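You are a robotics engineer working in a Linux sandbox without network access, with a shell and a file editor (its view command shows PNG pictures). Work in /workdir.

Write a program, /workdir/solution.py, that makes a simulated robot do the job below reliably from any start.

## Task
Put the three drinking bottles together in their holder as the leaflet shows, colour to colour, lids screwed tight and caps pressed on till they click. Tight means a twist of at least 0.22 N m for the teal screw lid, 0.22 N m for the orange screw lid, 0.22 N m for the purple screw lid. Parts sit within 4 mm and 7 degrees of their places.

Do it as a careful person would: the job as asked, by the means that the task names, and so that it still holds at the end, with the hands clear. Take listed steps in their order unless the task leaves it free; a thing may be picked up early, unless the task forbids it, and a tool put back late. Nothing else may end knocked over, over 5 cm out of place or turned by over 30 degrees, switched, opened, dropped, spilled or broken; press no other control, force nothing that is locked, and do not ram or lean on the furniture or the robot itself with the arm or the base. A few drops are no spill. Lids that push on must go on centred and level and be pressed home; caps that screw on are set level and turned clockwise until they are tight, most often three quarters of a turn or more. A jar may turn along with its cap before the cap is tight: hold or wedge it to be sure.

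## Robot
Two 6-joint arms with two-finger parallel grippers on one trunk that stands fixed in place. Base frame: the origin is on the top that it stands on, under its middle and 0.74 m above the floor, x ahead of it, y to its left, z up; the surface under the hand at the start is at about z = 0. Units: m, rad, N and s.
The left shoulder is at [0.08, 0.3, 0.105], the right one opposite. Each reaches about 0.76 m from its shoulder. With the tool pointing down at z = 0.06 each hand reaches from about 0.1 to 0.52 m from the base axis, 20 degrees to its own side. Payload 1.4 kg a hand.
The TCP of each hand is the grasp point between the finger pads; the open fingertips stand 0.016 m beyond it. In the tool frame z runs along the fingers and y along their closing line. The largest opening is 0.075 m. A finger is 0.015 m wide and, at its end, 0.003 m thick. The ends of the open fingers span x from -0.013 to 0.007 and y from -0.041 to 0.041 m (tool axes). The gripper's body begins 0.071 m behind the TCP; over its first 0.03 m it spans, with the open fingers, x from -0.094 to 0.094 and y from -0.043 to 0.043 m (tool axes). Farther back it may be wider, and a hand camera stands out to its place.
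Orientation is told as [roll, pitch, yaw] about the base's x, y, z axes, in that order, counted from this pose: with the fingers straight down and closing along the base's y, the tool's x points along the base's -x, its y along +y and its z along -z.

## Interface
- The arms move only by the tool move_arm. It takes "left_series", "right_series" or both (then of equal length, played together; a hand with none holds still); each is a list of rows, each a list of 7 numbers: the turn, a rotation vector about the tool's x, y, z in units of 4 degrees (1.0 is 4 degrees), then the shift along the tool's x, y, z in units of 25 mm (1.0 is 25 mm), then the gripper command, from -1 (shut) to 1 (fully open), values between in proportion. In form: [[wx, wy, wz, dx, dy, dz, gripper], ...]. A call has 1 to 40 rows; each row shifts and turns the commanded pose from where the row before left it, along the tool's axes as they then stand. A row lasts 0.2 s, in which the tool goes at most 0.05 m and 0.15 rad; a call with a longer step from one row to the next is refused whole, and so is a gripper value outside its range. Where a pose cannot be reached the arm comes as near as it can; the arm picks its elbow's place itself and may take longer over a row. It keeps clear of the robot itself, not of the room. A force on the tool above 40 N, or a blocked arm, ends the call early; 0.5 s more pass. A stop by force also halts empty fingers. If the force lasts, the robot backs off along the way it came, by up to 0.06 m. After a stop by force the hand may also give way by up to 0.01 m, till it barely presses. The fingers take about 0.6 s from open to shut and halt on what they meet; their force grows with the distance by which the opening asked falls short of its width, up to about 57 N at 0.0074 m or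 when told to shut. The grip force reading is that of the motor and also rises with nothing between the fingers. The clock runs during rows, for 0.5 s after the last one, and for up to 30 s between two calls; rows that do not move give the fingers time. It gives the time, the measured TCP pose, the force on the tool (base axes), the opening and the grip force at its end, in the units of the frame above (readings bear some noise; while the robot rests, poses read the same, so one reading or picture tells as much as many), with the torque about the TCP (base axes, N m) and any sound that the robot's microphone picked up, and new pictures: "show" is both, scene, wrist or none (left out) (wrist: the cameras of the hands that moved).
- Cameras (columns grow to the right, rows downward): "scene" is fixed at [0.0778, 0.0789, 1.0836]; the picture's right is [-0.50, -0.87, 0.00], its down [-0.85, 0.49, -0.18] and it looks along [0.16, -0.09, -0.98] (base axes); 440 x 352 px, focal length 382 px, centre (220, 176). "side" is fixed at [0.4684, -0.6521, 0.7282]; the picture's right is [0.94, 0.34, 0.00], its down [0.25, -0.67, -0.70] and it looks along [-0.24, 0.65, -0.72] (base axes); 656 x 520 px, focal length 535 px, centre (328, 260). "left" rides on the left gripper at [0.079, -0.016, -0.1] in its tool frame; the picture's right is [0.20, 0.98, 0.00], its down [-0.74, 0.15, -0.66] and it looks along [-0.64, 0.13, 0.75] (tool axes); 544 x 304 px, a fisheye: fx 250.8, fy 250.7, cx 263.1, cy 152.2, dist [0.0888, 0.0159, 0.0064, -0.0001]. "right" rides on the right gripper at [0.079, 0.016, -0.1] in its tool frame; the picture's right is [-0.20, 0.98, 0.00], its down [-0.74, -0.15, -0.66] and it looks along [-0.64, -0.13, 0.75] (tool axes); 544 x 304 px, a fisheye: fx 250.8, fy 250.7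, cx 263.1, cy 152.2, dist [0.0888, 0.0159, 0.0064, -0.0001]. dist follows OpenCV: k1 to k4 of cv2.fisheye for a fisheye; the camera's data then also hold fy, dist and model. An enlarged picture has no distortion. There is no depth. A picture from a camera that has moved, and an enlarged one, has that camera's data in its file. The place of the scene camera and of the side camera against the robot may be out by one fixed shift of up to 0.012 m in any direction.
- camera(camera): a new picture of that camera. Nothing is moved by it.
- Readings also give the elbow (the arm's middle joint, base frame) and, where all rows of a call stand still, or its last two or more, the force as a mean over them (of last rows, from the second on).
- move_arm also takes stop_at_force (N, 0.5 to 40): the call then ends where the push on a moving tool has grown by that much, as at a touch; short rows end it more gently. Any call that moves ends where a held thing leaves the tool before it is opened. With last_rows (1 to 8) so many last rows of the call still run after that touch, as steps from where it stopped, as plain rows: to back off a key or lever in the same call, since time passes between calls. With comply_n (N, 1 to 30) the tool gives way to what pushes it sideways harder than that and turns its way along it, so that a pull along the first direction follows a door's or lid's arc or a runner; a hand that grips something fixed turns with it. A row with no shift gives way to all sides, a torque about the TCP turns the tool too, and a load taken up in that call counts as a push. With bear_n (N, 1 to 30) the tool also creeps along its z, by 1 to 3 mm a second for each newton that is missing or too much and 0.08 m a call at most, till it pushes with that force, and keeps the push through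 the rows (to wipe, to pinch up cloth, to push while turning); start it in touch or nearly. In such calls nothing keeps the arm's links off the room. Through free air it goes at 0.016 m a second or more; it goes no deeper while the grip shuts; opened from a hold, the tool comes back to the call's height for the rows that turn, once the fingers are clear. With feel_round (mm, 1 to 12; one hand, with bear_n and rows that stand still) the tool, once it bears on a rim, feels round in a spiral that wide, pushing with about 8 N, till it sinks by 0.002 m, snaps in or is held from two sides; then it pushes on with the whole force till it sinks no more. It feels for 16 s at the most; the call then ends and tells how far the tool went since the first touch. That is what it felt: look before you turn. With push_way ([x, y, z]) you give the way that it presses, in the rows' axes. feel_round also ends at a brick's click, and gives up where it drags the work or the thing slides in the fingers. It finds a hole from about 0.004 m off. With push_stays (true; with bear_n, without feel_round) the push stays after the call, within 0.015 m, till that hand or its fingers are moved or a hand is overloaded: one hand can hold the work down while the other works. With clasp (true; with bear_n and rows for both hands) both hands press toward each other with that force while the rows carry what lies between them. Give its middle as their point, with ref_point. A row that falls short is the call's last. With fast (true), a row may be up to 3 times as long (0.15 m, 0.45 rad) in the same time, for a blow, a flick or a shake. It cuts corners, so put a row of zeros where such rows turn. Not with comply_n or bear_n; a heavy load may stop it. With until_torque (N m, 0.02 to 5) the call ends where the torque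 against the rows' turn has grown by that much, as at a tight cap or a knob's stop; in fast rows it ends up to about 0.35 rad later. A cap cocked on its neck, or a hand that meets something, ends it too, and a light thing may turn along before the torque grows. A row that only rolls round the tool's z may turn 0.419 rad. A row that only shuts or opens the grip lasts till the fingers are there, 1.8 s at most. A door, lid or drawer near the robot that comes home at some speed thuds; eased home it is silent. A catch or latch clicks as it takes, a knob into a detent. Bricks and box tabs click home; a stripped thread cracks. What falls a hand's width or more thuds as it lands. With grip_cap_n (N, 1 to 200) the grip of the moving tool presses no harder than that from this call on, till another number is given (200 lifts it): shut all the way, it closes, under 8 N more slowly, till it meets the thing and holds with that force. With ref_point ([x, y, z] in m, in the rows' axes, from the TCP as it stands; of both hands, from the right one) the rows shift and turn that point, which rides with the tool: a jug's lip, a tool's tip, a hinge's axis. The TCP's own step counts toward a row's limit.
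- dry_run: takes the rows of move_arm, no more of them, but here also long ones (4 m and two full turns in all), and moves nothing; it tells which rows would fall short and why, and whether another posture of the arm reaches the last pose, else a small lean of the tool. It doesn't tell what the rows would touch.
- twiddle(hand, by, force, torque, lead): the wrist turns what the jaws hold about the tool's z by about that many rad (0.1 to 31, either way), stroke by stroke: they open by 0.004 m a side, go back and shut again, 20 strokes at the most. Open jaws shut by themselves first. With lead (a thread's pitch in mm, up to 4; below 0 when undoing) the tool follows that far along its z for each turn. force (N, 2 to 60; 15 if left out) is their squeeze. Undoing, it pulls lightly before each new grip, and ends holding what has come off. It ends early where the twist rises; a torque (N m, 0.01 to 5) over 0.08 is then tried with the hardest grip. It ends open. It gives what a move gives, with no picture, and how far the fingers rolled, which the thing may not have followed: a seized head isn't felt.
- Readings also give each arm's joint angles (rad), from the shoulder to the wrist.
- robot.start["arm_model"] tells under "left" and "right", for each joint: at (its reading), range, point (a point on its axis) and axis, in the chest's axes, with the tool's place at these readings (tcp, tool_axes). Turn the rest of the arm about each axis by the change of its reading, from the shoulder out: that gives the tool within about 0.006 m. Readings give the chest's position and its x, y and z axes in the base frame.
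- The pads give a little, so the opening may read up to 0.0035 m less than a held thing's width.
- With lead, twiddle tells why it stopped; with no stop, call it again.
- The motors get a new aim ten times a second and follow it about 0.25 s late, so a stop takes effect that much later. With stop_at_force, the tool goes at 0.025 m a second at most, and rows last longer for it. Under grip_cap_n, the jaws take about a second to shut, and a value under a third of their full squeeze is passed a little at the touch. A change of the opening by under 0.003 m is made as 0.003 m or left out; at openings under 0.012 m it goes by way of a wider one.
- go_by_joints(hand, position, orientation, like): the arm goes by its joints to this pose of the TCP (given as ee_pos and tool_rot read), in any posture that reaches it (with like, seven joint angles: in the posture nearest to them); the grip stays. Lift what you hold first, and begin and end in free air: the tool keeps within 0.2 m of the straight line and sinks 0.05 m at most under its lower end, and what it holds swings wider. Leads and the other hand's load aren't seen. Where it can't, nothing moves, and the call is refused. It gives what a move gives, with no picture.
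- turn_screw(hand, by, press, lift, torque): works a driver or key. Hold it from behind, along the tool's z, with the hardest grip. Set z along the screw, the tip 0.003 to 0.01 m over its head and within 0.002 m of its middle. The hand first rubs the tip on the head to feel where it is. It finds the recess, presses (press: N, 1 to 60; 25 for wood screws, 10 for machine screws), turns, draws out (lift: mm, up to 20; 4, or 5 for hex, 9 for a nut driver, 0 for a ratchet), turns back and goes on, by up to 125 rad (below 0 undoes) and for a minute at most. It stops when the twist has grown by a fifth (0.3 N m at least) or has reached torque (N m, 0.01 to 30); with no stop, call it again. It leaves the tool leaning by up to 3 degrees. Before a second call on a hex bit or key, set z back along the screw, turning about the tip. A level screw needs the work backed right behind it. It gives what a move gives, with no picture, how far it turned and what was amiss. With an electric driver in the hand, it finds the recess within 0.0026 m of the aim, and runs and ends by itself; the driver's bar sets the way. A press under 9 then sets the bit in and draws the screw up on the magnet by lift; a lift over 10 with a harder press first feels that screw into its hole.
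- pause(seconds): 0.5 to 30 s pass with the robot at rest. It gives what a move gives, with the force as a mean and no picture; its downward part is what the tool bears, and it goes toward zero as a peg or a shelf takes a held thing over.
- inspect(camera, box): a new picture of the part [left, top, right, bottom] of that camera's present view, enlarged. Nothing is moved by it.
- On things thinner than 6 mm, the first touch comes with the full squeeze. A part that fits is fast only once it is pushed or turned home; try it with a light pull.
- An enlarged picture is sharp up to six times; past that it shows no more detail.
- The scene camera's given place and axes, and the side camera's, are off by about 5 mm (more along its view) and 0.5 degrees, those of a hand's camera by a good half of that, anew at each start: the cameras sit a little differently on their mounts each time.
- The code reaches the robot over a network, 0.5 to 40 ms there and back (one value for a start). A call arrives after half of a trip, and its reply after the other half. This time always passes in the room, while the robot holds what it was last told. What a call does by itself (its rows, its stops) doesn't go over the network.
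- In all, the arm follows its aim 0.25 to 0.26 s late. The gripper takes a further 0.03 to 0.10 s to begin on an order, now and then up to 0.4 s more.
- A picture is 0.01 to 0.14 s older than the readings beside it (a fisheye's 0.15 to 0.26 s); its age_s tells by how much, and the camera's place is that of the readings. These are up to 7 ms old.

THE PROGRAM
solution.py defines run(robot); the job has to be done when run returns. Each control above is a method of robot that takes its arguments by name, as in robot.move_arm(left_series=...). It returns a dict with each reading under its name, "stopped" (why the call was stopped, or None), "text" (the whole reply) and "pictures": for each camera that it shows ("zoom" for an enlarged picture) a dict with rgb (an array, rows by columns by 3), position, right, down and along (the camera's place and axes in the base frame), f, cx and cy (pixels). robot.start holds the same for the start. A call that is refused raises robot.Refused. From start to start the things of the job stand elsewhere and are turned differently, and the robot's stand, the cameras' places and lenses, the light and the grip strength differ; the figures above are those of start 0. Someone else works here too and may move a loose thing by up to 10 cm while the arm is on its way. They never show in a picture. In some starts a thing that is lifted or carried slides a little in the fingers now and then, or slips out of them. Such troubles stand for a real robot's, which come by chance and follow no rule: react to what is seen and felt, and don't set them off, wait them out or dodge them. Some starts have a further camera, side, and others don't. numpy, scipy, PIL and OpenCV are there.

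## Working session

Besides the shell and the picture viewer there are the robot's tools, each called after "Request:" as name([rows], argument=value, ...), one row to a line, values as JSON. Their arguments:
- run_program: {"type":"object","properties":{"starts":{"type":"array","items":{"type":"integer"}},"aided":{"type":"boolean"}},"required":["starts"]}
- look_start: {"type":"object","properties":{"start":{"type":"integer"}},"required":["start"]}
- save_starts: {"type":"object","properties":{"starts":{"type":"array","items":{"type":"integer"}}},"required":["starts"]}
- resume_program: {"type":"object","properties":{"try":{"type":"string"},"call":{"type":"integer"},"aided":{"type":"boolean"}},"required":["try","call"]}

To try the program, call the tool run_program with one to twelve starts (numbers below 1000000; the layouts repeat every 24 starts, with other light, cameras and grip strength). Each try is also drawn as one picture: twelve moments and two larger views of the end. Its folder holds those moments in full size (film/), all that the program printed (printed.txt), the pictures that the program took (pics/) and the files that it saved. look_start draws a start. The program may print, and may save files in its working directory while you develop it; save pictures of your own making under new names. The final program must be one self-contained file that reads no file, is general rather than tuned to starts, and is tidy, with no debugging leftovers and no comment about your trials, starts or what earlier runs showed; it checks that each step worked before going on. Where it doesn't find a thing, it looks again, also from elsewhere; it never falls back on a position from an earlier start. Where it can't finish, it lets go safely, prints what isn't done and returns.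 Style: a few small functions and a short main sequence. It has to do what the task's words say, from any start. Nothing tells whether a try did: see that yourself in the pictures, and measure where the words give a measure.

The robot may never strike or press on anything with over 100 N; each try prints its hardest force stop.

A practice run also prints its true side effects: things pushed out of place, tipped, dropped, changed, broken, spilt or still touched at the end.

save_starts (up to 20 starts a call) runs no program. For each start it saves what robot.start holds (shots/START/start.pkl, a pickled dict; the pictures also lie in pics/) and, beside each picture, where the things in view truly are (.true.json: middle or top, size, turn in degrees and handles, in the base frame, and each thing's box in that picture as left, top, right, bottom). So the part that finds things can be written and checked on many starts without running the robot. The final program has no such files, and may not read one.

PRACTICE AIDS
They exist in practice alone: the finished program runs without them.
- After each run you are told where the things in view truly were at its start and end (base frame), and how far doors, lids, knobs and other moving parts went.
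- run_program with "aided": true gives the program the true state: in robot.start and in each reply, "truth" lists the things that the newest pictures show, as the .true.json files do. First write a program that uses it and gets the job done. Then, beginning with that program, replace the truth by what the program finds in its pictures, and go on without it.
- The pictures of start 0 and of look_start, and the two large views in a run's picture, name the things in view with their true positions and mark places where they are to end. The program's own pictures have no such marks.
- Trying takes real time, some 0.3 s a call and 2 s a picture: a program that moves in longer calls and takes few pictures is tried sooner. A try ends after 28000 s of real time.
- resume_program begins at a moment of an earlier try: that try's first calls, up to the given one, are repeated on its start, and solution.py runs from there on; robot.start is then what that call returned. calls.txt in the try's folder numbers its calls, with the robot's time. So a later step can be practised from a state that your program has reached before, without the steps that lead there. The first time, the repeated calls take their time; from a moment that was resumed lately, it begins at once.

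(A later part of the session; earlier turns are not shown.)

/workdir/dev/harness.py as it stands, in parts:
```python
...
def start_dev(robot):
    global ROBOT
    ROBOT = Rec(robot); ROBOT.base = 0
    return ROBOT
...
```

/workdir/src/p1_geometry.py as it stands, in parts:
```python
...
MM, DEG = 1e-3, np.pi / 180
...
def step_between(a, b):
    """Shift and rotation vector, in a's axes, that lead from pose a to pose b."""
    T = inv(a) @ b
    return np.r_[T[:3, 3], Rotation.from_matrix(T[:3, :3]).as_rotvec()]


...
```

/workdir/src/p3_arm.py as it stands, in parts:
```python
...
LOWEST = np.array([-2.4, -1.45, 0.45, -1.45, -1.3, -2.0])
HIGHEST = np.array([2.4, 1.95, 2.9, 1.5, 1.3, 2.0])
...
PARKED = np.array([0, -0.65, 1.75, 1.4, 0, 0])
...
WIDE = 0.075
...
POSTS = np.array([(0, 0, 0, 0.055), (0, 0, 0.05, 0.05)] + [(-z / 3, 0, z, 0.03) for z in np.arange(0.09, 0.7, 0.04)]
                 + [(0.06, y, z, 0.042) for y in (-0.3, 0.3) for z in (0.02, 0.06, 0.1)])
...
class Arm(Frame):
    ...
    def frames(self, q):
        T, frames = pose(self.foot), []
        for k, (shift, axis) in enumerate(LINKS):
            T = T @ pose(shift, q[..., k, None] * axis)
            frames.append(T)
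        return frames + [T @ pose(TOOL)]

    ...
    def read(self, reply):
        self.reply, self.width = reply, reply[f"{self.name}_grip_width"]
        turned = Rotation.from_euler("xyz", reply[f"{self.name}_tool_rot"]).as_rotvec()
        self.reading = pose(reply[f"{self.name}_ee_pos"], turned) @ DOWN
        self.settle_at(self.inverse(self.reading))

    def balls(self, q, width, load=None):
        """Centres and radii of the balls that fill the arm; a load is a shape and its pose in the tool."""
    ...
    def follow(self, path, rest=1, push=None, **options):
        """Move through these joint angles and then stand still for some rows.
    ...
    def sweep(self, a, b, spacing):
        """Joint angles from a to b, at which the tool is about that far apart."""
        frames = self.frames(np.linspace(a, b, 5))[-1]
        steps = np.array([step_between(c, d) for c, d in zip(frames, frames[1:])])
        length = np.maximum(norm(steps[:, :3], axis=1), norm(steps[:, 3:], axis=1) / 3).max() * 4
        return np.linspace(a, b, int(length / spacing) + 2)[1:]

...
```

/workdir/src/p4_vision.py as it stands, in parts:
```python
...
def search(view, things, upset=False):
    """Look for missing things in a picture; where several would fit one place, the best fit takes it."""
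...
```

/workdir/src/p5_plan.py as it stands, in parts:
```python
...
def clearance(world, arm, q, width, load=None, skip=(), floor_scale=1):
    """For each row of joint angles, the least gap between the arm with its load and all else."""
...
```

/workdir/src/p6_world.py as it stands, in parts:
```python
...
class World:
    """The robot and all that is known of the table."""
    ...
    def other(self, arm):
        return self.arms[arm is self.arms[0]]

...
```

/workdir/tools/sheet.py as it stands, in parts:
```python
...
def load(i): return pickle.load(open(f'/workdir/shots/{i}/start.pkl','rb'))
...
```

```bash
cd /workdir && tail -25 runs/018_start5/notes.txt; cat dev/base.py; cat tools/build.sh; tail -12 runs/018_start5/calls.txt; python -c "
import pickle
L=pickle.load(open('runs/018_start5/log.pkl','rb'))
for n,k,r,dt in L[-12:]:
    if n=='move_arm': print(r['text'][:900]); print()
"
```

```text
[321]   move right 3 err [-0.3 -0.   2.8] [ 0.3 -0.3  0.1] F [0.4, 1.6, 1.5] T [-0.02, 0.04, -0.02] w 0.0127 push 
[322]   move right 1 err [-0.2 -0.1  0.9] [-0.   0.  -0.1] F [-0.2, 0.0, -1.0] T [0.04, 0.01, 0.02] w 0.0127 push 
[323]   see hand F:68 tL:none S:81
[324]   see scene H:68 tB:78 oB:71 tL:71 S:87
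[324] trial [  0.5292 113.5051   0.3324] [('white straw', [0.351, 0.095, 0.208], -44.0, 1), ('white straw', [0.463, -0.281, 0.083], -88.0, 0), ('white straw', [0.465, -0.357, 0.083], -88.0, 0)]
[325]   move right 10 err [0.6 1.4 5.2] [ 0.6 -0.5 -0.1] F [-1.0, 0.0, 1.2] T [-0.02, 0.02, -0.01] w 0.0127 push 
[326]   move right 1 err [-0.2  0.3  0.1] [-0.   0.1  0.1] F [-0.2, -1.1, -0.5] T [0.0, -0.03, 0.0] w 0.0127 push 
[326] (np.float64(0.0036214451553848812), np.float64(-0.00046964405882168186), np.float64(0.01403082310872296))
[328]   move right 4 err [-0.3  3.1  5.6] [ 0.7 -0.5 -0.2] F [1.2, 1.7, -0.3] T [0.04, -0.03, -0.02] w 0.0357  
[329]   see hand tL:92 S:none
[330]   see scene H:67 tB:73 oB:71 tL:75 S:76
[330] [[ 0.0013 -0.0018  1.    ]
 [ 0.      0.0004 -0.0922]] [('white straw', [0.351, 0.095, 0.093], -43.0, 0), ('white straw', [0.463, -0.281, 0.083], -88.0, 0), ('white straw', [0.465, -0.357, 0.083], -88.0, 0), ('teal screw lid', [0.35, 0.095, 0.128], 38.0, 0)]
[331]   move right 12 err [ 3.2 -2.4 -2.1] [-0.4  0.1  0.1] F [-0.7, 1.9, -0.8] T [-0.02, 0.01, -0.05] w 0.0357  
[331] checkpoint straw
[331] plan teal cap 0.9182817558499766 right [ 0.6428  0.     -0.766   0.      0.      0.029 ]
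[333]   move right 6 err [ 2.  11.6 31. ] [0.7 0.  3.6] F [1.0, 1.6, 0.6] T [0.03, 0.04, -0.02] w 0.0605  
[334]   see hand tC:86
[335]   see scene tC:77 pC:66
[336]   move right 4 err [-17.4  18.4  53. ] [ 0.8 -0.1  3.2] F [-0.2, 0.0, 0.7] T [0.01, 0.0, -0.03] w 0.0605  
[337]   see hand tC:87
[338]   see scene tC:78 pC:65
[339]   move right 5 err [-32.  24.  72.] [ 0.8 -0.2  3.2] F [-0.3, 0.5, 0.7] T [0.01, 0.04, 0.03] w 0.0605  
[340]   move right 5 err [-32.   24.   71.9] [ 0.8 -0.2  3.2] F [0.4, 0.1, 0.9] T [0.05, 0.0, -0.01] w 0.0605  
[341] width 0.0 41.5
import numpy as np, cv2, time, pickle, os
from scipy.spatial.transform import Rotation as Rot
np.set_printoptions(precision=4,suppress=True,linewidth=200)
DOWN=np.diag([-1.,1,-1])
def rv(v): return Rot.from_rotvec(v).as_matrix()
def vr(R): return Rot.from_matrix(R).as_rotvec()
def rpy2R(a): return Rot.from_euler('xyz',a).as_matrix()@DOWN
def R2rpy(R): return Rot.from_matrix(R@DOWN).as_euler('xyz')
class Rec:
    def __init__(s,robot):
        s.r=robot; s.start=robot.start; s.log=[('start',{},robot.start,0)]; s.Refused=robot.Refused; s.last=dict(robot.start)
    def __getattr__(s,n):
        def f(**k):
            t=time.time(); r=getattr(s.r,n)(**k); s.log.append((n,k,r,time.time()-t))
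            if 'clock' in r: s.last.update(r)
            return r
        return f
    def save(s): pickle.dump(s.log,open('log.pkl','wb'))
def meas(r,h): return np.array(r[h+'_ee_pos']),rpy2R(r[h+'_tool_rot'])
def rows(p0,R0,p1,R1,g,step=0.03,turn=0.12):
    w=vr(R0.T@R1); n=max(1,int(np.ceil(max(np.linalg.norm(p1-p0)/step,np.linalg.norm(w)/turn))))
    out=[];R=R0
    for i in range(n):
        out.append([*(w/n/np.radians(4)),*(R.T@(p1-p0)/n/0.025),g]); R=R@rv(w/n)
    return [[float(x) for x in r] for r in out]
class Arm:
    def __init__(s,robot,h):
        s.r=robot;s.h=h;s.p,s.R=meas(robot.start,h);s.g=1
    def go(s,p=None,R=None,g=None,still=0,step=0.03,quiet=False,**k):
        p=s.p if p is None else np.array(p,float);R=s.R if R is None else R
        if g is not None:s.g=g
        rr=rows(s.p,s.R,p,R,s.g,step)+[[0,0,0,0,0,0,s.g]]*still
        while rr:
            r=s.r.move_arm(**{s.h+'_series':rr[:40]},**k); rr=rr[40:]
        s.p,s.R=p,R
        mp,mR=meas(r,s.h)
        if not quiet: print(s.h,'t',r['clock'],'cmd',p,'err',(mp-p)*1000,np.degrees(vr(mR@R.T)).round(2),'F',r[s.h+'_wrist_force'],'w',r[s.h+'_grip_width'],r['stopped'],round(s.r.log[-1][3],2))
        return r
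def pitchyaw(pitch,yaw,roll=0):
    return rv([0,0,np.radians(yaw)])@rv([0,-np.radians(pitch),0])@DOWN@rv([0,0,np.radians(roll)])
#!/bin/bash
cd /workdir; cat src/p[1-8]*.py dev/harness.py "$@" > solution.py; python -m py_compile solution.py
330 413.5 s inspect
331 417.2 s move_arm
332 418.6 s move_arm
333 420.3 s move_arm
334 420.4 s inspect
335 420.6 s inspect
336 421.4 s move_arm
337 421.4 s inspect
338 421.6 s inspect
339 422.5 s move_arm
340 423.2 s move_arm
341 424.4 s move_arm
clock: 417.2
left_ee_pos: [0.2204, 0.3001, 0.2622]
left_tool_rot: [0.005, -0.647, 0.0]
left_wrist_force: [-0.1, -0.2, 1.2]
left_mean force: [0.07, -0.47, 0.55]
left_torque: [-0.02, -0.03, 0.0]
left_grip_width: 0.075
left_finger_force: 0.0
left_joint angles: [0.007, -0.651, 0.0, 1.745, 1.4, 1.58, 0.005]
left_elbow: [-0.0801, 0.301, 0.315]
right_ee_pos: [0.2232, -0.3024, 0.2589]
right_tool_rot: [-0.009, -0.639, 0.007]
right_wrist_force: [-0.7, 1.9, -0.8]
right_mean force: [0.08, 1.83, -2.27]
right_torque: [-0.02, 0.01, -0.05]
right_grip_width: 0.0357
right_finger_force: 0.1
right_joint angles: [-0.016, -0.642, 0.0, 1.758, 1.389, 1.566, -0.017]
right_elbow: [-0.078, -0.2979, 0.3159]
right joints allow a turn about the tool's z of: [2.618, -2.443]
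chest position: [-0.0001, -0.0001, 0.1048]
chest axes: [[1.0, 0.0, 0.0], [0.0, 1.0, 0.0], [0.0, 0.0, 1.0]]

clock: 418.6
left_ee_pos: [0.2204, 0.3001, 0.2622]
left_tool_rot: [0.005, -0.647, 0.0]
left_wrist_force: [-0.4, -1.1, 0.1]
left_mean force: [0.18, -0.86, 0.27]
left_torque: [-0.02, -0.02, 0.01]
left_grip_width: 0.075
left_finger_force: 0.1
left_joint angles: [0.007, -0.651, 0.0, 1.745, 1.4, 1.58, 0.005]
left_elbow: [-0.0801, 0.301, 0.315]
right_ee_pos: [0.223, -0.302, 0.2589]
right_tool_rot: [-0.007, -0.637, 0.007]
right_wrist_force: [1.0, -0.3, -0.8]
right_mean force: [0.09, -0.64, -1.77]
right_torque: [-0.02, 0.03, -0.01]
right_grip_width: 0.0605
right_finger_force: 0.0
right_joint angles: [-0.012, -0.641, 0.0, 1.756, 1.391, 1.567, -0.016]
right_elbow: [-0.0779, -0.2981, 0.317]
right joints allow a turn about the tool's z of: [2.618, -2.443]
chest position: [-0.0001, -0.0001, 0.1048]
chest axes: [[1.0, 0.0, 0.0], [0.0, 1.0, 0.0], [0.0, 0.0, 1.0]]

clock: 420.3
left_ee_pos: [0.2204, 0.3001, 0.2622]
left_tool_rot: [0.005, -0.647, 0.0]
left_wrist_force: [-0.3, 0.2, 1.1]
left_torque: [0.01, 0.05, 0.0]
left_grip_width: 0.075
left_finger_force: 0.0
left_joint angles: [0.007, -0.651, 0.0, 1.745, 1.4, 1.58, 0.005]
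left_elbow: [-0.0801, 0.301, 0.315]
right_ee_pos: [0.256, -0.3635, 0.1109]
right_tool_rot: [-0.054, -0.683, -0.323]
right_wrist_force: [1.0, 1.6, 0.6]
right_torque: [0.03, 0.04, -0.02]
right_grip_width: 0.0605
right_finger_force: 0.1
right_joint angles: [-0.243, -0.756, 0.0, 2.456, 0.764, 1.674, 0.063]
right_elbow: [-0.0961, -0.2609, 0.297]
right hand out of reach, approached as far as the arm can: row 6 (row 6: the arm would meet the robot's body; short by 0.029 m and 0.052 rad)
right joints allow a turn about the tool's z of: [2.269, 0.0]
chest position: [-0.0001, -0.0001, 0.1048]
chest axes: [[1.0, 0.0, 0.0], [0.0, 1.0, 0.0],

clock: 421.4
left_ee_pos: [0.2204, 0.3001, 0.2622]
left_tool_rot: [0.005, -0.647, 0.0]
left_wrist_force: [-0.1, -0.8, 1.2]
left_torque: [0.02, 0.0, 0.03]
left_grip_width: 0.075
left_finger_force: 0.1
left_joint angles: [0.007, -0.651, 0.0, 1.745, 1.4, 1.58, 0.005]
left_elbow: [-0.0801, 0.301, 0.315]
right_ee_pos: [0.2556, -0.3641, 0.1084]
right_tool_rot: [-0.054, -0.681, -0.33]
right_wrist_force: [-0.2, 0.0, 0.7]
right_torque: [0.01, 0.0, -0.03]
right_grip_width: 0.0605
right_finger_force: 0.0
right_joint angles: [-0.244, -0.757, 0.0, 2.464, 0.759, 1.677, 0.066]
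right_elbow: [-0.0961, -0.2609, 0.297]
right hand out of reach, approached as far as the arm can: row 1 (row 1: the arm would meet the robot's body; short by 0.014 m and 0.017 rad)
right joints allow a turn about the tool's z of: [2.269, 0.0]
chest position: [-0.0001, -0.0001, 0.1048]
chest axes: [[1.0, 0.0, 0.0], [0.0, 1.0, 0.0]

clock: 422.5
left_ee_pos: [0.2204, 0.3001, 0.2622]
left_tool_rot: [0.005, -0.647, 0.0]
left_wrist_force: [0.3, -0.7, 0.4]
left_torque: [0.03, 0.0, 0.01]
left_grip_width: 0.075
left_finger_force: 0.0
left_joint angles: [0.007, -0.651, 0.0, 1.747, 1.4, 1.58, 0.005]
left_elbow: [-0.0801, 0.301, 0.315]
right_ee_pos: [0.2556, -0.3641, 0.1084]
right_tool_rot: [-0.053, -0.681, -0.33]
right_wrist_force: [-0.3, 0.5, 0.7]
right_torque: [0.01, 0.04, 0.03]
right_grip_width: 0.0605
right_finger_force: 0.1
right_joint angles: [-0.244, -0.757, 0.0, 2.464, 0.759, 1.677, 0.066]
right_elbow: [-0.0961, -0.2609, 0.297]
right hand out of reach, approached as far as the arm can: row 1 (row 1: the arm would meet the robot's body; short by 0.017 m and 0.017 rad)
right joints allow a turn about the tool's z of: [2.269, 0.0]
chest position: [-0.0001, -0.0001, 0.1048]
chest axes: [[1.0, 0.0, 0.0], [0.0, 1.0, 0.0],

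clock: 423.2
left_ee_pos: [0.2204, 0.3001, 0.2622]
left_tool_rot: [0.005, -0.647, 0.0]
left_wrist_force: [-0.2, -1.1, 0.4]
left_torque: [0.05, 0.01, 0.04]
left_grip_width: 0.075
left_finger_force: 0.1
left_joint angles: [0.007, -0.651, 0.0, 1.747, 1.4, 1.58, 0.005]
left_elbow: [-0.0801, 0.301, 0.315]
right_ee_pos: [0.2556, -0.3641, 0.1083]
right_tool_rot: [-0.053, -0.681, -0.33]
right_wrist_force: [0.4, 0.1, 0.9]
right_torque: [0.05, 0.0, -0.01]
right_grip_width: 0.0605
right_finger_force: 0.2
right_joint angles: [-0.244, -0.757, 0.0, 2.464, 0.759, 1.677, 0.066]
right_elbow: [-0.0961, -0.2609, 0.297]
right hand out of reach, approached as far as the arm can: row 1 (row 1: the arm would meet the robot's body; short by 0.016 m and 0.017 rad)
right joints allow a turn about the tool's z of: [2.269, 0.0]
chest position: [-0.0001, -0.0001, 0.1048]
chest axes: [[1.0, 0.0, 0.0], [0.0, 1.0, 0.0]

clock: 424.4
left_ee_pos: [0.2201, 0.3001, 0.2621]
left_tool_rot: [0.005, -0.647, 0.0]
left_wrist_force: [-0.6, -1.1, 0.2]
left_mean force: [0.04, -0.54, 0.36]
left_torque: [-0.01, -0.04, 0.02]
left_grip_width: 0.075
left_finger_force: 0.1
left_joint angles: [0.007, -0.651, 0.0, 1.747, 1.4, 1.58, 0.005]
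left_elbow: [-0.0801, 0.301, 0.315]
right_ee_pos: [0.2556, -0.3637, 0.1081]
right_tool_rot: [-0.052, -0.679, -0.328]
right_wrist_force: [0.7, -1.2, 1.5]
right_mean force: [0.62, -0.09, 1.42]
right_torque: [-0.01, 0.03, 0.02]
right_grip_width: 0.0
right_finger_force: 41.5
right_joint angles: [-0.244, -0.756, 0.0, 2.464, 0.759, 1.676, 0.066]
right_elbow: [-0.0961, -0.2609, 0.297]
right joints allow a turn about the tool's z of: [2.269, 0.0]
chest position: [-0.0001, -0.0001, 0.1048]
chest axes: [[1.0, 0.0, 0.0], [0.0, 1.0, 0.0], [0.0, 0.0, 1.0]]
```

```bash
cd /workdir && cat > dev/x8.py <<'EOF'
def run(robot):
    robot = start_dev(robot)
    out = []
    try:
        world = World(robot)
        for arm in world.arms:
            up = arm.q - 0.6 * np.eye(6)[1]
            arm.follow(np.vstack([arm.sweep(arm.q, up, 0.03), arm.sweep(up, PARKED, 0.04)]))
        rng = np.random.default_rng(int(abs(robot.start['left_ee_pos'][0]) * 1e5))
        world.floor, world.walls = -1, np.array([5, 5])
        t0 = time.time()
        while len(out) < 900 and time.time() - t0 < 480:
            arm = world.arms[len(out) % 2]
            q = rng.uniform(LOWEST, HIGHEST)
            T = arm.frames(q)[-1]
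            if T[2, 3] < 0.015 or T[2, 2] > 0.5 or T[0, 3] < -0.05: continue
            c, r = arm.balls(q, WIDE)
            if (c[5:, 2] - r[5:]).min() < 0.0: continue
            gap = clearance(world, arm, q[None], WIDE)[0]
            own = (cdist(c[:5], c[10:]) - r[:5, None] - r[10:]).min()
            if min(gap, own) > 0.02 and rng.random() > 0.03: continue
            path = np.linspace(arm.q, q, 41)
            poses = arm.frames(path)[-1]
            rows = [step_between(a, b) for a, b in zip(poses, poses[1:])]
            rows = [[*row[3:] / (4 * DEG), *row[:3] / 0.025, 1] for row in rows]
            try:
                reply = robot.dry_run(**{f'{arm.name}_series': np.array(rows).tolist()})
            except robot.Refused as e:
                reply = {'text': 'REFUSED ' + str(e)}
            out.append((arm.name, path, world.other(arm).q, {k: v for k, v in reply.items() if k != 'pictures'}))
    finally:
        pickle.dump(out, open('dry.pkl', 'wb'))
EOF
tools/build.sh dev/x8.py
```

```text
(no output)
```

Request:
run_program(starts=[5])

```text
start 5: the program ran to its end; ended at 38 s after 902 calls; force stops 0; side effects: none; picture: runs/019_start5/film.png
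truly, at the start (base frame, m): teal drinking bottle middle [0.428, 0.298, 0.065], turned -90.0 degrees; white fruit basket middle [0.182, 0.268, 0.037], turned 53.0 degrees; white straw middle [0.46, -0.205, 0.083], turned -88.0 degrees; orange drinking bottle middle [0.48, 0.191, 0.065], turned 168.0 degrees; white fruit basket middle [0.306, 0.298, 0.045], turned -90.0 degrees; white straw middle [0.463, -0.281, 0.083], turned -88.0 degrees; purple drinking bottle middle [0.436, 0.393, 0.065], turned 171.0 degrees; white fruit basket middle [0.375, 0.198, 0.045], turned -106.0 degrees; white straw middle [0.465, -0.357, 0.083], turned -88.0 degrees; teal screw lid middle [0.378, -0.36, 0.026], turned -88.0 degrees; teal dust cap middle [0.288, -0.39, 0.026], turned -50.0 degrees; orange screw lid middle [0.373, -0.208, 0.026], turned -88.0 degrees; orange dust cap middle [0.225, -0.41, 0.022], turned 86.0 degrees; purple screw lid middle [0.376, -0.284, 0.026], turned -88.0 degrees; purple dust cap middle [0.296, -0.278, 0.026], turned 135.0 degrees; grey bottle board middle [0.368, 0.298, 0.025], turned -90.0 degrees
truly, at the end (base frame, m): teal drinking bottle middle [0.428, 0.298, 0.065], turned -90.0 degrees; white fruit basket middle [0.182, 0.268, 0.037], turned 53.0 degrees; white straw middle [0.46, -0.205, 0.083], turned -88.0 degrees; orange drinking bottle middle [0.48, 0.191, 0.065], turned 168.0 degrees; white fruit basket middle [0.306, 0.298, 0.045], turned -90.0 degrees; white straw middle [0.463, -0.281, 0.083], turned -88.0 degrees; purple drinking bottle middle [0.436, 0.393, 0.065], turned 171.0 degrees; white fruit basket middle [0.375, 0.198, 0.045], turned -106.0 degrees; white straw middle [0.465, -0.357, 0.083], turned -88.0 degrees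; teal screw lid middle [0.378, -0.36, 0.026], turned -88.0 degrees; teal dust cap middle [0.288, -0.39, 0.026], turned -50.0 degrees; orange screw lid middle [0.373, -0.208, 0.026], turned -88.0 degrees; orange dust cap middle [0.225, -0.41, 0.022], turned 86.0 degrees; purple screw lid middle [0.376, -0.284, 0.026], turned -88.0 degrees; purple dust cap middle [0.296, -0.278, 0.026], turned 135.0 degrees; grey bottle board middle [0.368, 0.298, 0.025], turned -90.0 degrees
```

```bash
cd /workdir && export OMP_NUM_THREADS=1 OPENBLAS_NUM_THREADS=1 && python -c "
import pickle, re, collections
L=pickle.load(open('runs/019_start5/dry.pkl','rb'))
print(len(L))
for x in L[:8]: print(x[1][-1].round(2), x[3]); print()
c=collections.Counter()
for x in L:
    for m in re.findall(r'row \d+: ([^;]*);', x[3]['text']): c[m]+=1
print(c)
"
```

```text
900
[-2.35 -0.77  2.88  1.35  0.51 -1.28] {'stopped': None, 'text': "left hand would fall short: row 23, 24, 25, 26, 27, 28, 29, 30, 31, 32, 33, 34, 35, 36, 37, 38, 39, 40 (row 23: the arm would meet the robot's body; short by 0.014 m and 0.052 rad; no clear posture reaches the last pose from here)", 'left hand would fall short': "row 23, 24, 25, 26, 27, 28, 29, 30, 31, 32, 33, 34, 35, 36, 37, 38, 39, 40 (row 23: the arm would meet the robot's body; short by 0.014 m and 0.052 rad; no clear posture reaches the last pose from here)"}

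[ 1.03 -0.26  1.75 -1.08 -1.29  1.55] {'stopped': None, 'text': 'every row is in reach', 'every row is in reach': ''}

[-1.8  -0.61  2.48  0.98 -0.31  0.35] {'stopped': None, 'text': "left hand would fall short: row 34, 35, 36, 37, 38, 39, 40 (row 34: the arm would meet the robot's body; short by 0.005 m and 0.035 rad; no clear posture reaches the last pose from here; it does with the tool turned by [0.14, 0.209, -0.052] rad about the base axes)", 'left hand would fall short': "row 34, 35, 36, 37, 38, 39, 40 (row 34: the arm would meet the robot's body; short by 0.005 m and 0.035 rad; no clear posture reaches the last pose from here; it does with the tool turned by [0.14, 0.209, -0.052] rad about the base axes)"}

[-0.22  0.74  0.64 -0.17  1.09  1.5 ] {'stopped': None, 'text': 'every row is in reach', 'every row is in reach': ''}

[ 0.66 -0.7   1.71  1.03  0.49  0.6 ] {'stopped': None, 'text': 'every row is in reach', 'every row is in reach': ''}

[ 2.05 -0.02  1.37  0.91  0.59 -0.49] {'stopped': None, 'text': "right hand would fall short: row 40 (row 40: the arm would meet the robot's body; short by 0.016 m and 0.035 rad; no clear posture reaches the last pose from here; it does with the tool turned by [-0.367, 0.262, 0.262] rad about the base axes)", 'right hand would fall short': "row 40 (row 40: the arm would meet the robot's body; short by 0.016 m and 0.035 rad; no clear posture reaches the last pose from here; it does with the tool turned by [-0.367, 0.262, 0.262] rad about the base axes)"}

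[-1.95 -0.32  2.85 -0.08 -0.65  1.74] {'stopped': None, 'text': "left hand would fall short: row 36, 37, 38, 39, 40 (row 36: the arm would meet the robot's body; short by 0.006 m and 0.035 rad; no clear posture reaches the last pose from here; it does with the tool turned by [0.227, 0.367, -0.297] rad about the base axes)", 'left hand would fall short': "row 36, 37, 38, 39, 40 (row 36: the arm would meet the robot's body; short by 0.006 m and 0.035 rad; no clear posture reaches the last pose from here; it does with the tool turned by [0.227, 0.367, -0.297] rad about the base axes)"}

[ 2.05 -0.1   1.76 -0.55  0.69 -1.39] {'stopped': None, 'text': "right hand would fall short: row 40 (row 40: the arm would meet the robot's body; short by 0.011 m and 0.017 rad; no clear posture reaches the last pose from here; it does with the tool turned by [-0.227, 0.017, 0.122] rad about the base axes)", 'right hand would fall short': "row 40 (row 40: the arm would meet the robot's body; short by 0.011 m and 0.017 rad; no clear posture reaches the last pose from here; it does with the tool turned by [-0.227, 0.017, 0.122] rad about the base axes)"}

Counter({"the arm would meet the robot's body": 393, 'the arm would meet the other arm': 131, "the arm can't take that pose from this posture": 15, 'joint 4 at its end (1 is at the shoulder)': 1, 'joint 1 at its end (1 is at the shoulder)': 1})
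```

```bash
cd /workdir && export OMP_NUM_THREADS=1 OPENBLAS_NUM_THREADS=1 && cat > dev/t_self.py <<'EOF'
import pickle, re, collections, glob
exec(''.join(open(f).read() for f in sorted(glob.glob('/workdir/src/p[1-8]*.py'))))
np.set_printoptions(precision=3, suppress=True, linewidth=200)
class R: start = pickle.load(open(glob.glob('/workdir/shots/5/start.pkl')[0], 'rb'))
world = World(R)
L = pickle.load(open('/workdir/runs/019_start5/dry.pkl', 'rb'))
def gaps(arm, q):
    c, r = arm.balls(q, WIDE); o = world.other(arm)
    oc, orr = o.balls(PARKED, WIDE)
    n = len(POSTS) - 6
    foot = POSTS[n:][POSTS[n:, 1] * arm.side > 0]
    out = {}
    for name, (pc, pr, lo) in {'pole': (POSTS[:n, :3], POSTS[:n, 3], 0), 'foot': (foot[:, :3], foot[:, 3], 5), 'other': (oc, orr, 0), 'upper': (c[:5], r[:5], 10)}.items():
        d = cdist(c[lo:], pc) - r[lo:, None] - pr
        i, j = np.unravel_index(d.argmin(), d.shape)
        out[name] = (d.min(), i + lo, j)
    return out
rows = []
for name, path, oq, rep in L:
    arm = world.arms[name == 'right']
    m = re.search(r'\(row (\d+): ([^;]*); short by ([\d.]+) m and ([\d.]+)', rep['text'])
    if m:
        k = int(m.group(1)); g = gaps(arm, path[k - 1]); w = min(g, key=lambda n: g[n][0])
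        rows.append((m.group(2), w, g[w], path[k - 1], name, g, float(m.group(3))))
    else:
        gs = [gaps(arm, q) for q in path[20::4]]
        g = min(gs, key=lambda g: min(v[0] for v in g.values())); w = min(g, key=lambda n: g[n][0])
        rows.append(('ok', w, g[w], path[-1], name, g, 0))
for why in sorted(set(r[0] for r in rows)):
    for w in ('pole', 'foot', 'other', 'upper'):
        v = np.array([r[2][0] for r in rows if r[0] == why and r[1] == w]) * 1000
        if len(v): print(why, w, len(v), np.percentile(v, [0, 10, 25, 50, 75, 90, 100]).round(0))
for w in ('pole', 'foot', 'other', 'upper'):
    print(w)
    for r in sorted([r for r in rows if 'meet' in r[0] and r[1] == w], key=lambda r: -r[2][0])[:14]:
        print('  ', r[4], r[3], {k: (round(v[0] * 1000), int(v[1]), int(v[2])) for k, v in r[5].items()}, r[0][-10:])
for r in rows:
    if 'meet' not in r[0] and r[0] != 'ok': print(r[0], r[3])
EOF
ls shots | head -3; python dev/t_self.py
```

```text
0
1
10
joint 1 at its end (1 is at the shoulder) pole 1 [97. 97. 97. 97. 97. 97. 97.]
joint 4 at its end (1 is at the shoulder) foot 1 [28. 28. 28. 28. 28. 28. 28.]
ok pole 76 [-14.   5.  12.  20. 102. 154. 189.]
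ok foot 31 [  5.  13.  21.  70.  97. 125. 147.]
ok other 94 [-28. -18. -11.   7.  17.  61. 175.]
ok upper 158 [-10.   9.  76. 143. 188. 199. 205.]
the arm can't take that pose from this posture pole 6 [ 47.  61.  82. 114. 134. 141. 144.]
the arm can't take that pose from this posture upper 9 [ 24.  80. 112. 142. 186. 189. 192.]
the arm would meet the other arm other 131 [-35. -22. -13.  -1.   7.  14.  37.]
the arm would meet the robot's body pole 198 [-22.   6.  12.  18.  26.  34.  89.]
the arm would meet the robot's body foot 73 [ 8. 16. 20. 24. 27. 30. 33.]
the arm would meet the robot's body other 2 [-3. -3. -2. -2. -1. -1. -0.]
the arm would meet the robot's body upper 120 [-18. -13. -11.  -6.   4.  13.  35.]
pole
   right [ 1.869  0.139  0.837 -0.096  0.869  1.156] {'pole': (89, 37, 15), 'foot': (253, 5, 2), 'other': (198, 80, 9), 'upper': (209, 10, 4)} bot's body
   left [ 0.687 -1.07   1.396 -0.348  0.596 -0.569] {'pole': (69, 12, 13), 'foot': (230, 5, 2), 'other': (364, 5, 4), 'upper': (209, 10, 4)} bot's body
   left [-1.891  0.295  0.821 -0.175 -0.747  1.217] {'pole': (66, 10, 12), 'foot': (255, 5, 2), 'other': (121, 80, 9), 'upper': (209, 10, 4)} bot's body
   right [-0.83  -0.737  0.94  -0.526 -0.628  0.625] {'pole': (65, 12, 14), 'foot': (237, 5, 2), 'other': (369, 5, 4), 'upper': (208, 10, 4)} bot's body
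   right [-1.453 -0.975  0.977  0.004  0.732  0.549] {'pole': (60, 5, 6), 'foot': (233, 5, 2), 'other': (222, 12, 8), 'upper': (208, 10, 4)} bot's body
   right [-0.995 -0.828  1.045 -0.157 -0.046 -0.325] {'pole': (56, 5, 8), 'foot': (236, 5, 2), 'other': (335, 5, 4), 'upper': (209, 10, 4)} bot's body
   right [-0.771 -1.013  1.235 -0.08  -0.602  0.885] {'pole': (56, 12, 14), 'foot': (233, 5, 2), 'other': (348, 5, 4), 'upper': (209, 10, 4)} bot's body
   left [ 0.682 -1.099  1.353 -0.241  0.535 -0.7  ] {'pole': (55, 12, 13), 'foot': (230, 5, 2), 'other': (363, 5, 4), 'upper': (209, 10, 4)} bot's body
   right [-0.807 -0.788  0.916 -0.301 -0.959 -0.336] {'pole': (48, 12, 14), 'foot': (235, 5, 2), 'other': (345, 79, 8), 'upper': (209, 10, 4)} bot's body
   left [ 0.838 -1.023  1.297 -0.288  0.473  0.597] {'pole': (47, 5, 7), 'foot': (232, 5, 2), 'other': (336, 5, 4), 'upper': (209, 10, 4)} bot's body
   right [-0.874 -0.61   0.646 -0.482 -1.023 -1.197] {'pole': (46, 12, 14), 'foot': (234, 5, 2), 'other': (335, 117, 8), 'upper': (208, 10, 4)} bot's body
   left [ 0.765 -0.891  1.01  -0.072  0.74  -0.198] {'pole': (45, 12, 14), 'foot': (234, 5, 2), 'other': (357, 5, 4), 'upper': (209, 10, 4)} bot's body
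   left [-1.725  0.109  1.958 -0.611 -1.1    0.868] {'pole': (44, 10, 7), 'foot': (238, 5, 2), 'other': (78, 117, 37), 'upper': (206, 10, 3)} bot's body
   right [ 1.643  0.228  2.081 -0.111  1.017  1.468] {'pole': (44, 10, 4), 'foot': (228, 7, 2), 'other': (73, 37, 0), 'upper': (198, 10, 2)} bot's body
foot
   right [ 0.041 -0.487  2.776  1.062 -1.01   0.899] {'pole': (112, 80, 1), 'foot': (33, 116, 1), 'other': (385, 42, 0), 'upper': (44, 36, 0)} bot's body
   left [ 0.117 -0.714  2.271  1.397  0.05  -0.722] {'pole': (211, 4, 7), 'foot': (32, 58, 2), 'other': (433, 37, 75), 'upper': (38, 75, 0)} bot's body
   right [-0.844 -1.058  2.569  1.086 -0.054  1.445] {'pole': (72, 4, 6), 'foot': (31, 114, 2), 'other': (362, 4, 3), 'upper': (67, 114, 0)} bot's body
   left [ 0.549 -0.825  2.298  1.375  0.108  0.903] {'pole': (137, 4, 7), 'foot': (31, 99, 2), 'other': (426, 4, 4), 'upper': (37, 113, 0)} bot's body
   left [-1.111 -0.587  2.356  1.328  0.038 -0.465] {'pole': (125, 104, 1), 'foot': (31, 61, 2), 'other': (321, 12, 75), 'upper': (33, 37, 0)} bot's body
   right [-0.316 -1.108  2.559  1.122 -0.347  1.449] {'pole': (171, 4, 6), 'foot': (30, 116, 2), 'other': (405, 37, 113), 'upper': (64, 115, 0)} bot's body
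   right [-1.553 -0.226  2.431  1.428 -0.74   1.113] {'pole': (240, 4, 7), 'foot': (30, 117, 2), 'other': (474, 4, 113), 'upper': (41, 115, 0)} bot's body
   left [-0.458 -0.494  2.335  1.342  0.136 -0.588] {'pole': (167, 80, 1), 'foot': (30, 61, 2), 'other': (410, 12, 76), 'upper': (41, 75, 0)} bot's body
   right [ 1.021 -1.115  2.798  0.989 -0.841  0.899] {'pole': (87, 45, 3), 'foot': (29, 29, 2), 'other': (372, 79, 0), 'upper': (46, 36, 0)} bot's body
   right [-0.729 -0.927  2.379  1.283  0.086  1.033] {'pole': (101, 4, 6), 'foot': (29, 109, 2), 'other': (390, 4, 3), 'upper': (42, 113, 0)} bot's body
   left [-1.146 -0.109  2.393  1.404 -0.396  1.204] {'pole': (117, 12, 1), 'foot': (29, 112, 2), 'other': (312, 9, 75), 'upper': (34, 114, 0)} bot's body
   left [ 0.251 -0.304  2.346  1.336 -0.183  0.617] {'pole': (236, 4, 8), 'foot': (29, 99, 2), 'other': (509, 4, 6), 'upper': (31, 37, 1)} bot's body
   left [-1.132 -0.758  2.373  1.399 -0.415  1.439] {'pole': (182, 79, 1), 'foot': (28, 117, 2), 'other': (350, 12, 75), 'upper': (37, 116, 0)} bot's body
   right [-1.088 -0.084  2.37   1.404  0.198 -1.349] {'pole': (251, 0, 1), 'foot': (28, 70, 2), 'other': (511, 4, 113), 'upper': (33, 76, 0)} bot's body
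other
   right [ 1.228  1.326  0.86  -1.002 -0.969  1.615] {'pole': (101, 3, 1), 'foot': (266, 5, 2), 'other': (37, 42, 0), 'upper': (195, 12, 4)}  other arm
   left [-1.472  0.505  1.285  0.758 -0.299 -1.046] {'pole': (117, 37, 4), 'foot': (260, 5, 2), 'other': (31, 12, 37), 'upper': (195, 10, 4)}  other arm
   right [ 1.261  0.462  1.774 -0.328 -0.678  1.513] {'pole': (125, 37, 5), 'foot': (250, 5, 2), 'other': (27, 80, 0), 'upper': (209, 10, 4)}  other arm
   left [-1.847  0.441  1.018  0.674 -0.99   1.163] {'pole': (44, 9, 10), 'foot': (260, 5, 2), 'other': (27, 79, 7), 'upper': (173, 37, 4)}  other arm
   right [ 1.218  0.511  1.024 -0.27   0.567 -0.629] {'pole': (192, 3, 6), 'foot': (261, 5, 2), 'other': (24, 79, 12), 'upper': (209, 10, 4)}  other arm
   left [-1.422  0.521  1.728 -0.692 -0.381 -0.223] {'pole': (122, 8, 5), 'foot': (252, 5, 2), 'other': (24, 14, 71), 'upper': (206, 10, 4)}  other arm
   right [ 1.671  0.402  1.395  0.162  0.687 -0.488] {'pole': (76, 8, 8), 'foot': (258, 5, 2), 'other': (21, 79, 2), 'upper': (207, 10, 4)}  other arm
   right [ 1.387  0.484  1.214 -0.856  1.157  1.404] {'pole': (160, 7, 8), 'foot': (261, 5, 2), 'other': (19, 37, 9), 'upper': (204, 10, 4)}  other arm
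   right [ 1.404  0.657  1.455 -0.044  0.416 -1.149] {'pole': (136, 7, 6), 'foot': (260, 5, 2), 'other': (19, 12, 113), 'upper': (209, 10, 4)}  other arm
   right [ 1.184  0.767  1.22   0.266 -0.565 -0.373] {'pole': (174, 3, 5), 'foot': (264, 5, 2), 'other': (19, 12, 91), 'upper': (205, 10, 4)}  other arm
   left [-1.662  0.174  1.423  0.001 -0.783 -1.221] {'pole': (95, 9, 9), 'foot': (254, 5, 2), 'other': (18, 83, 10), 'upper': (208, 10, 4)}  other arm
   right [ 1.368  0.543  1.694 -0.455  0.873  0.731] {'pole': (140, 8, 5), 'foot': (253, 5, 2), 'other': (18, 78, 81), 'upper': (209, 10, 4)}  other arm
   right [ 1.336  0.548  0.674  0.673 -1.    -0.512] {'pole': (174, 4, 6), 'foot': (257, 5, 2), 'other': (14, 117, 9), 'upper': (197, 10, 4)}  other arm
   right [ 1.318  0.642  1.697 -0.655 -0.234  1.476] {'pole': (139, 9, 1), 'foot': (254, 5, 2), 'other': (14, 79, 80), 'upper': (207, 10, 4)}  other arm
upper
   right [ 1.341 -0.066  2.276  1.457  0.383  0.993] {'pole': (87, 12, 1), 'foot': (35, 84, 2), 'other': (274, 12, 0), 'upper': (35, 113, 0)} bot's body
   right [-0.247 -0.82   2.348  1.375 -0.336  0.299] {'pole': (186, 4, 7), 'foot': (28, 102, 2), 'other': (466, 37, 1), 'upper': (27, 37, 1)} bot's body
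   right [ 0.413 -0.56   2.373  1.31  -0.32   0.295] {'pole': (150, 42, 1), 'foot': (35, 102, 2), 'other': (411, 79, 113), 'upper': (27, 37, 1)} bot's body
   right [ 1.069 -0.082  2.432  1.446 -0.713 -1.557] {'pole': (64, 117, 1), 'foot': (27, 71, 2), 'other': (321, 9, 113), 'upper': (27, 75, 0)} bot's body
   right [ 0.353 -0.874  2.438  1.309 -0.607  0.251] {'pole': (133, 42, 1), 'foot': (29, 113, 2), 'other': (396, 45, 0), 'upper': (25, 37, 1)} bot's body
   right [-0.935 -0.125  2.381  1.45  -0.354  1.074] {'pole': (248, 0, 1), 'foot': (25, 108, 2), 'other': (504, 4, 113), 'upper': (25, 113, 0)} bot's body
   left [-0.972 -0.661  2.331  1.339 -0.136  0.571] {'pole': (156, 117, 1), 'foot': (32, 99, 2), 'other': (342, 12, 75), 'upper': (24, 37, 0)} bot's body
   left [-0.81  -0.492  2.315  1.408 -0.263  0.54 ] {'pole': (177, 117, 1), 'foot': (26, 99, 2), 'other': (347, 12, 75), 'upper': (24, 37, 1)} bot's body
   right [ 2.1   -0.71   2.457  1.253  0.093  0.527] {'pole': (82, 12, 6), 'foot': (27, 105, 2), 'other': (361, 12, 2), 'upper': (24, 37, 0)} bot's body
   right [ 0.135 -0.442  2.274  1.43  -0.155 -0.673] {'pole': (236, 0, 1), 'foot': (29, 46, 2), 'other': (449, 79, 113), 'upper': (22, 37, 0)} bot's body
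   right [-0.247 -0.819  2.231  1.444 -0.023 -0.544] {'pole': (186, 4, 7), 'foot': (32, 46, 2), 'other': (475, 4, 4), 'upper': (17, 37, 1)} bot's body
   right [ 1.442 -0.602  2.323  1.46  -0.684 -1.095] {'pole': (90, 117, 4), 'foot': (26, 37, 2), 'other': (324, 12, 113), 'upper': (14, 37, 0)} bot's body
   left [-1.864 -0.412  2.366  1.419 -0.199 -0.473] {'pole': (44, 12, 5), 'foot': (25, 50, 2), 'other': (310, 12, 1), 'upper': (13, 37, 0)} bot's body
   right [ 0.02  -0.386  2.231  1.441  0.006 -0.487] {'pole': (236, 0, 1), 'foot': (33, 42, 2), 'other': (483, 79, 113), 'upper': (12, 37, 1)} bot's body
the arm can't take that pose from this posture [ 0.607 -1.068  1.916  1.086  0.631  0.961]
the arm can't take that pose from this posture [ 0.294 -0.507  0.906  1.136  0.527  1.121]
the arm can't take that pose from this posture [ 0.89  -1.222  2.134  0.91   0.131 -0.129]
the arm can't take that pose from this posture [ 0.374 -0.889  1.599  1.046  0.443 -0.344]
the arm can't take that pose from this posture [ 0.496 -0.815  1.478  0.855  0.548  0.687]
the arm can't take that pose from this posture [ 0.465 -0.825  1.492  0.774  0.456  0.293]
the arm can't take that pose from this posture [ 0.45  -0.889  1.618  1.218 -0.112  0.497]
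the arm can't take that pose from this posture [-0.426 -0.789  1.806 -1.098  1.034  0.431]
joint 4 at its end (1 is at the shoulder) [ 1.407 -1.293  2.356  1.375  0.213 -1.167]
the arm can't take that pose from this posture [ 0.381 -0.806  1.473  0.819 -0.074 -0.414]
the arm can't take that pose from this posture [ 0.476 -0.858  1.575  1.242 -0.387 -0.468]
joint 1 at its end (1 is at the shoulder) [-1.371 -0.831  1.51   1.301  0.368  0.678]
the arm can't take that pose from this posture [ 0.207 -0.767  1.433  1.349  0.073 -0.12 ]
the arm can't take that pose from this posture [ 0.767 -0.69   1.264  0.969  0.496  0.392]
the arm can't take that pose from this posture [ 0.897 -0.929  1.703  1.248 -0.209 -0.23 ]
the arm can't take that pose from this posture [ 0.418 -1.175  2.128  1.231 -0.27   0.153]
the arm can't take that pose from this posture [-0.935 -0.628  1.237  0.312 -0.092  0.128]
```

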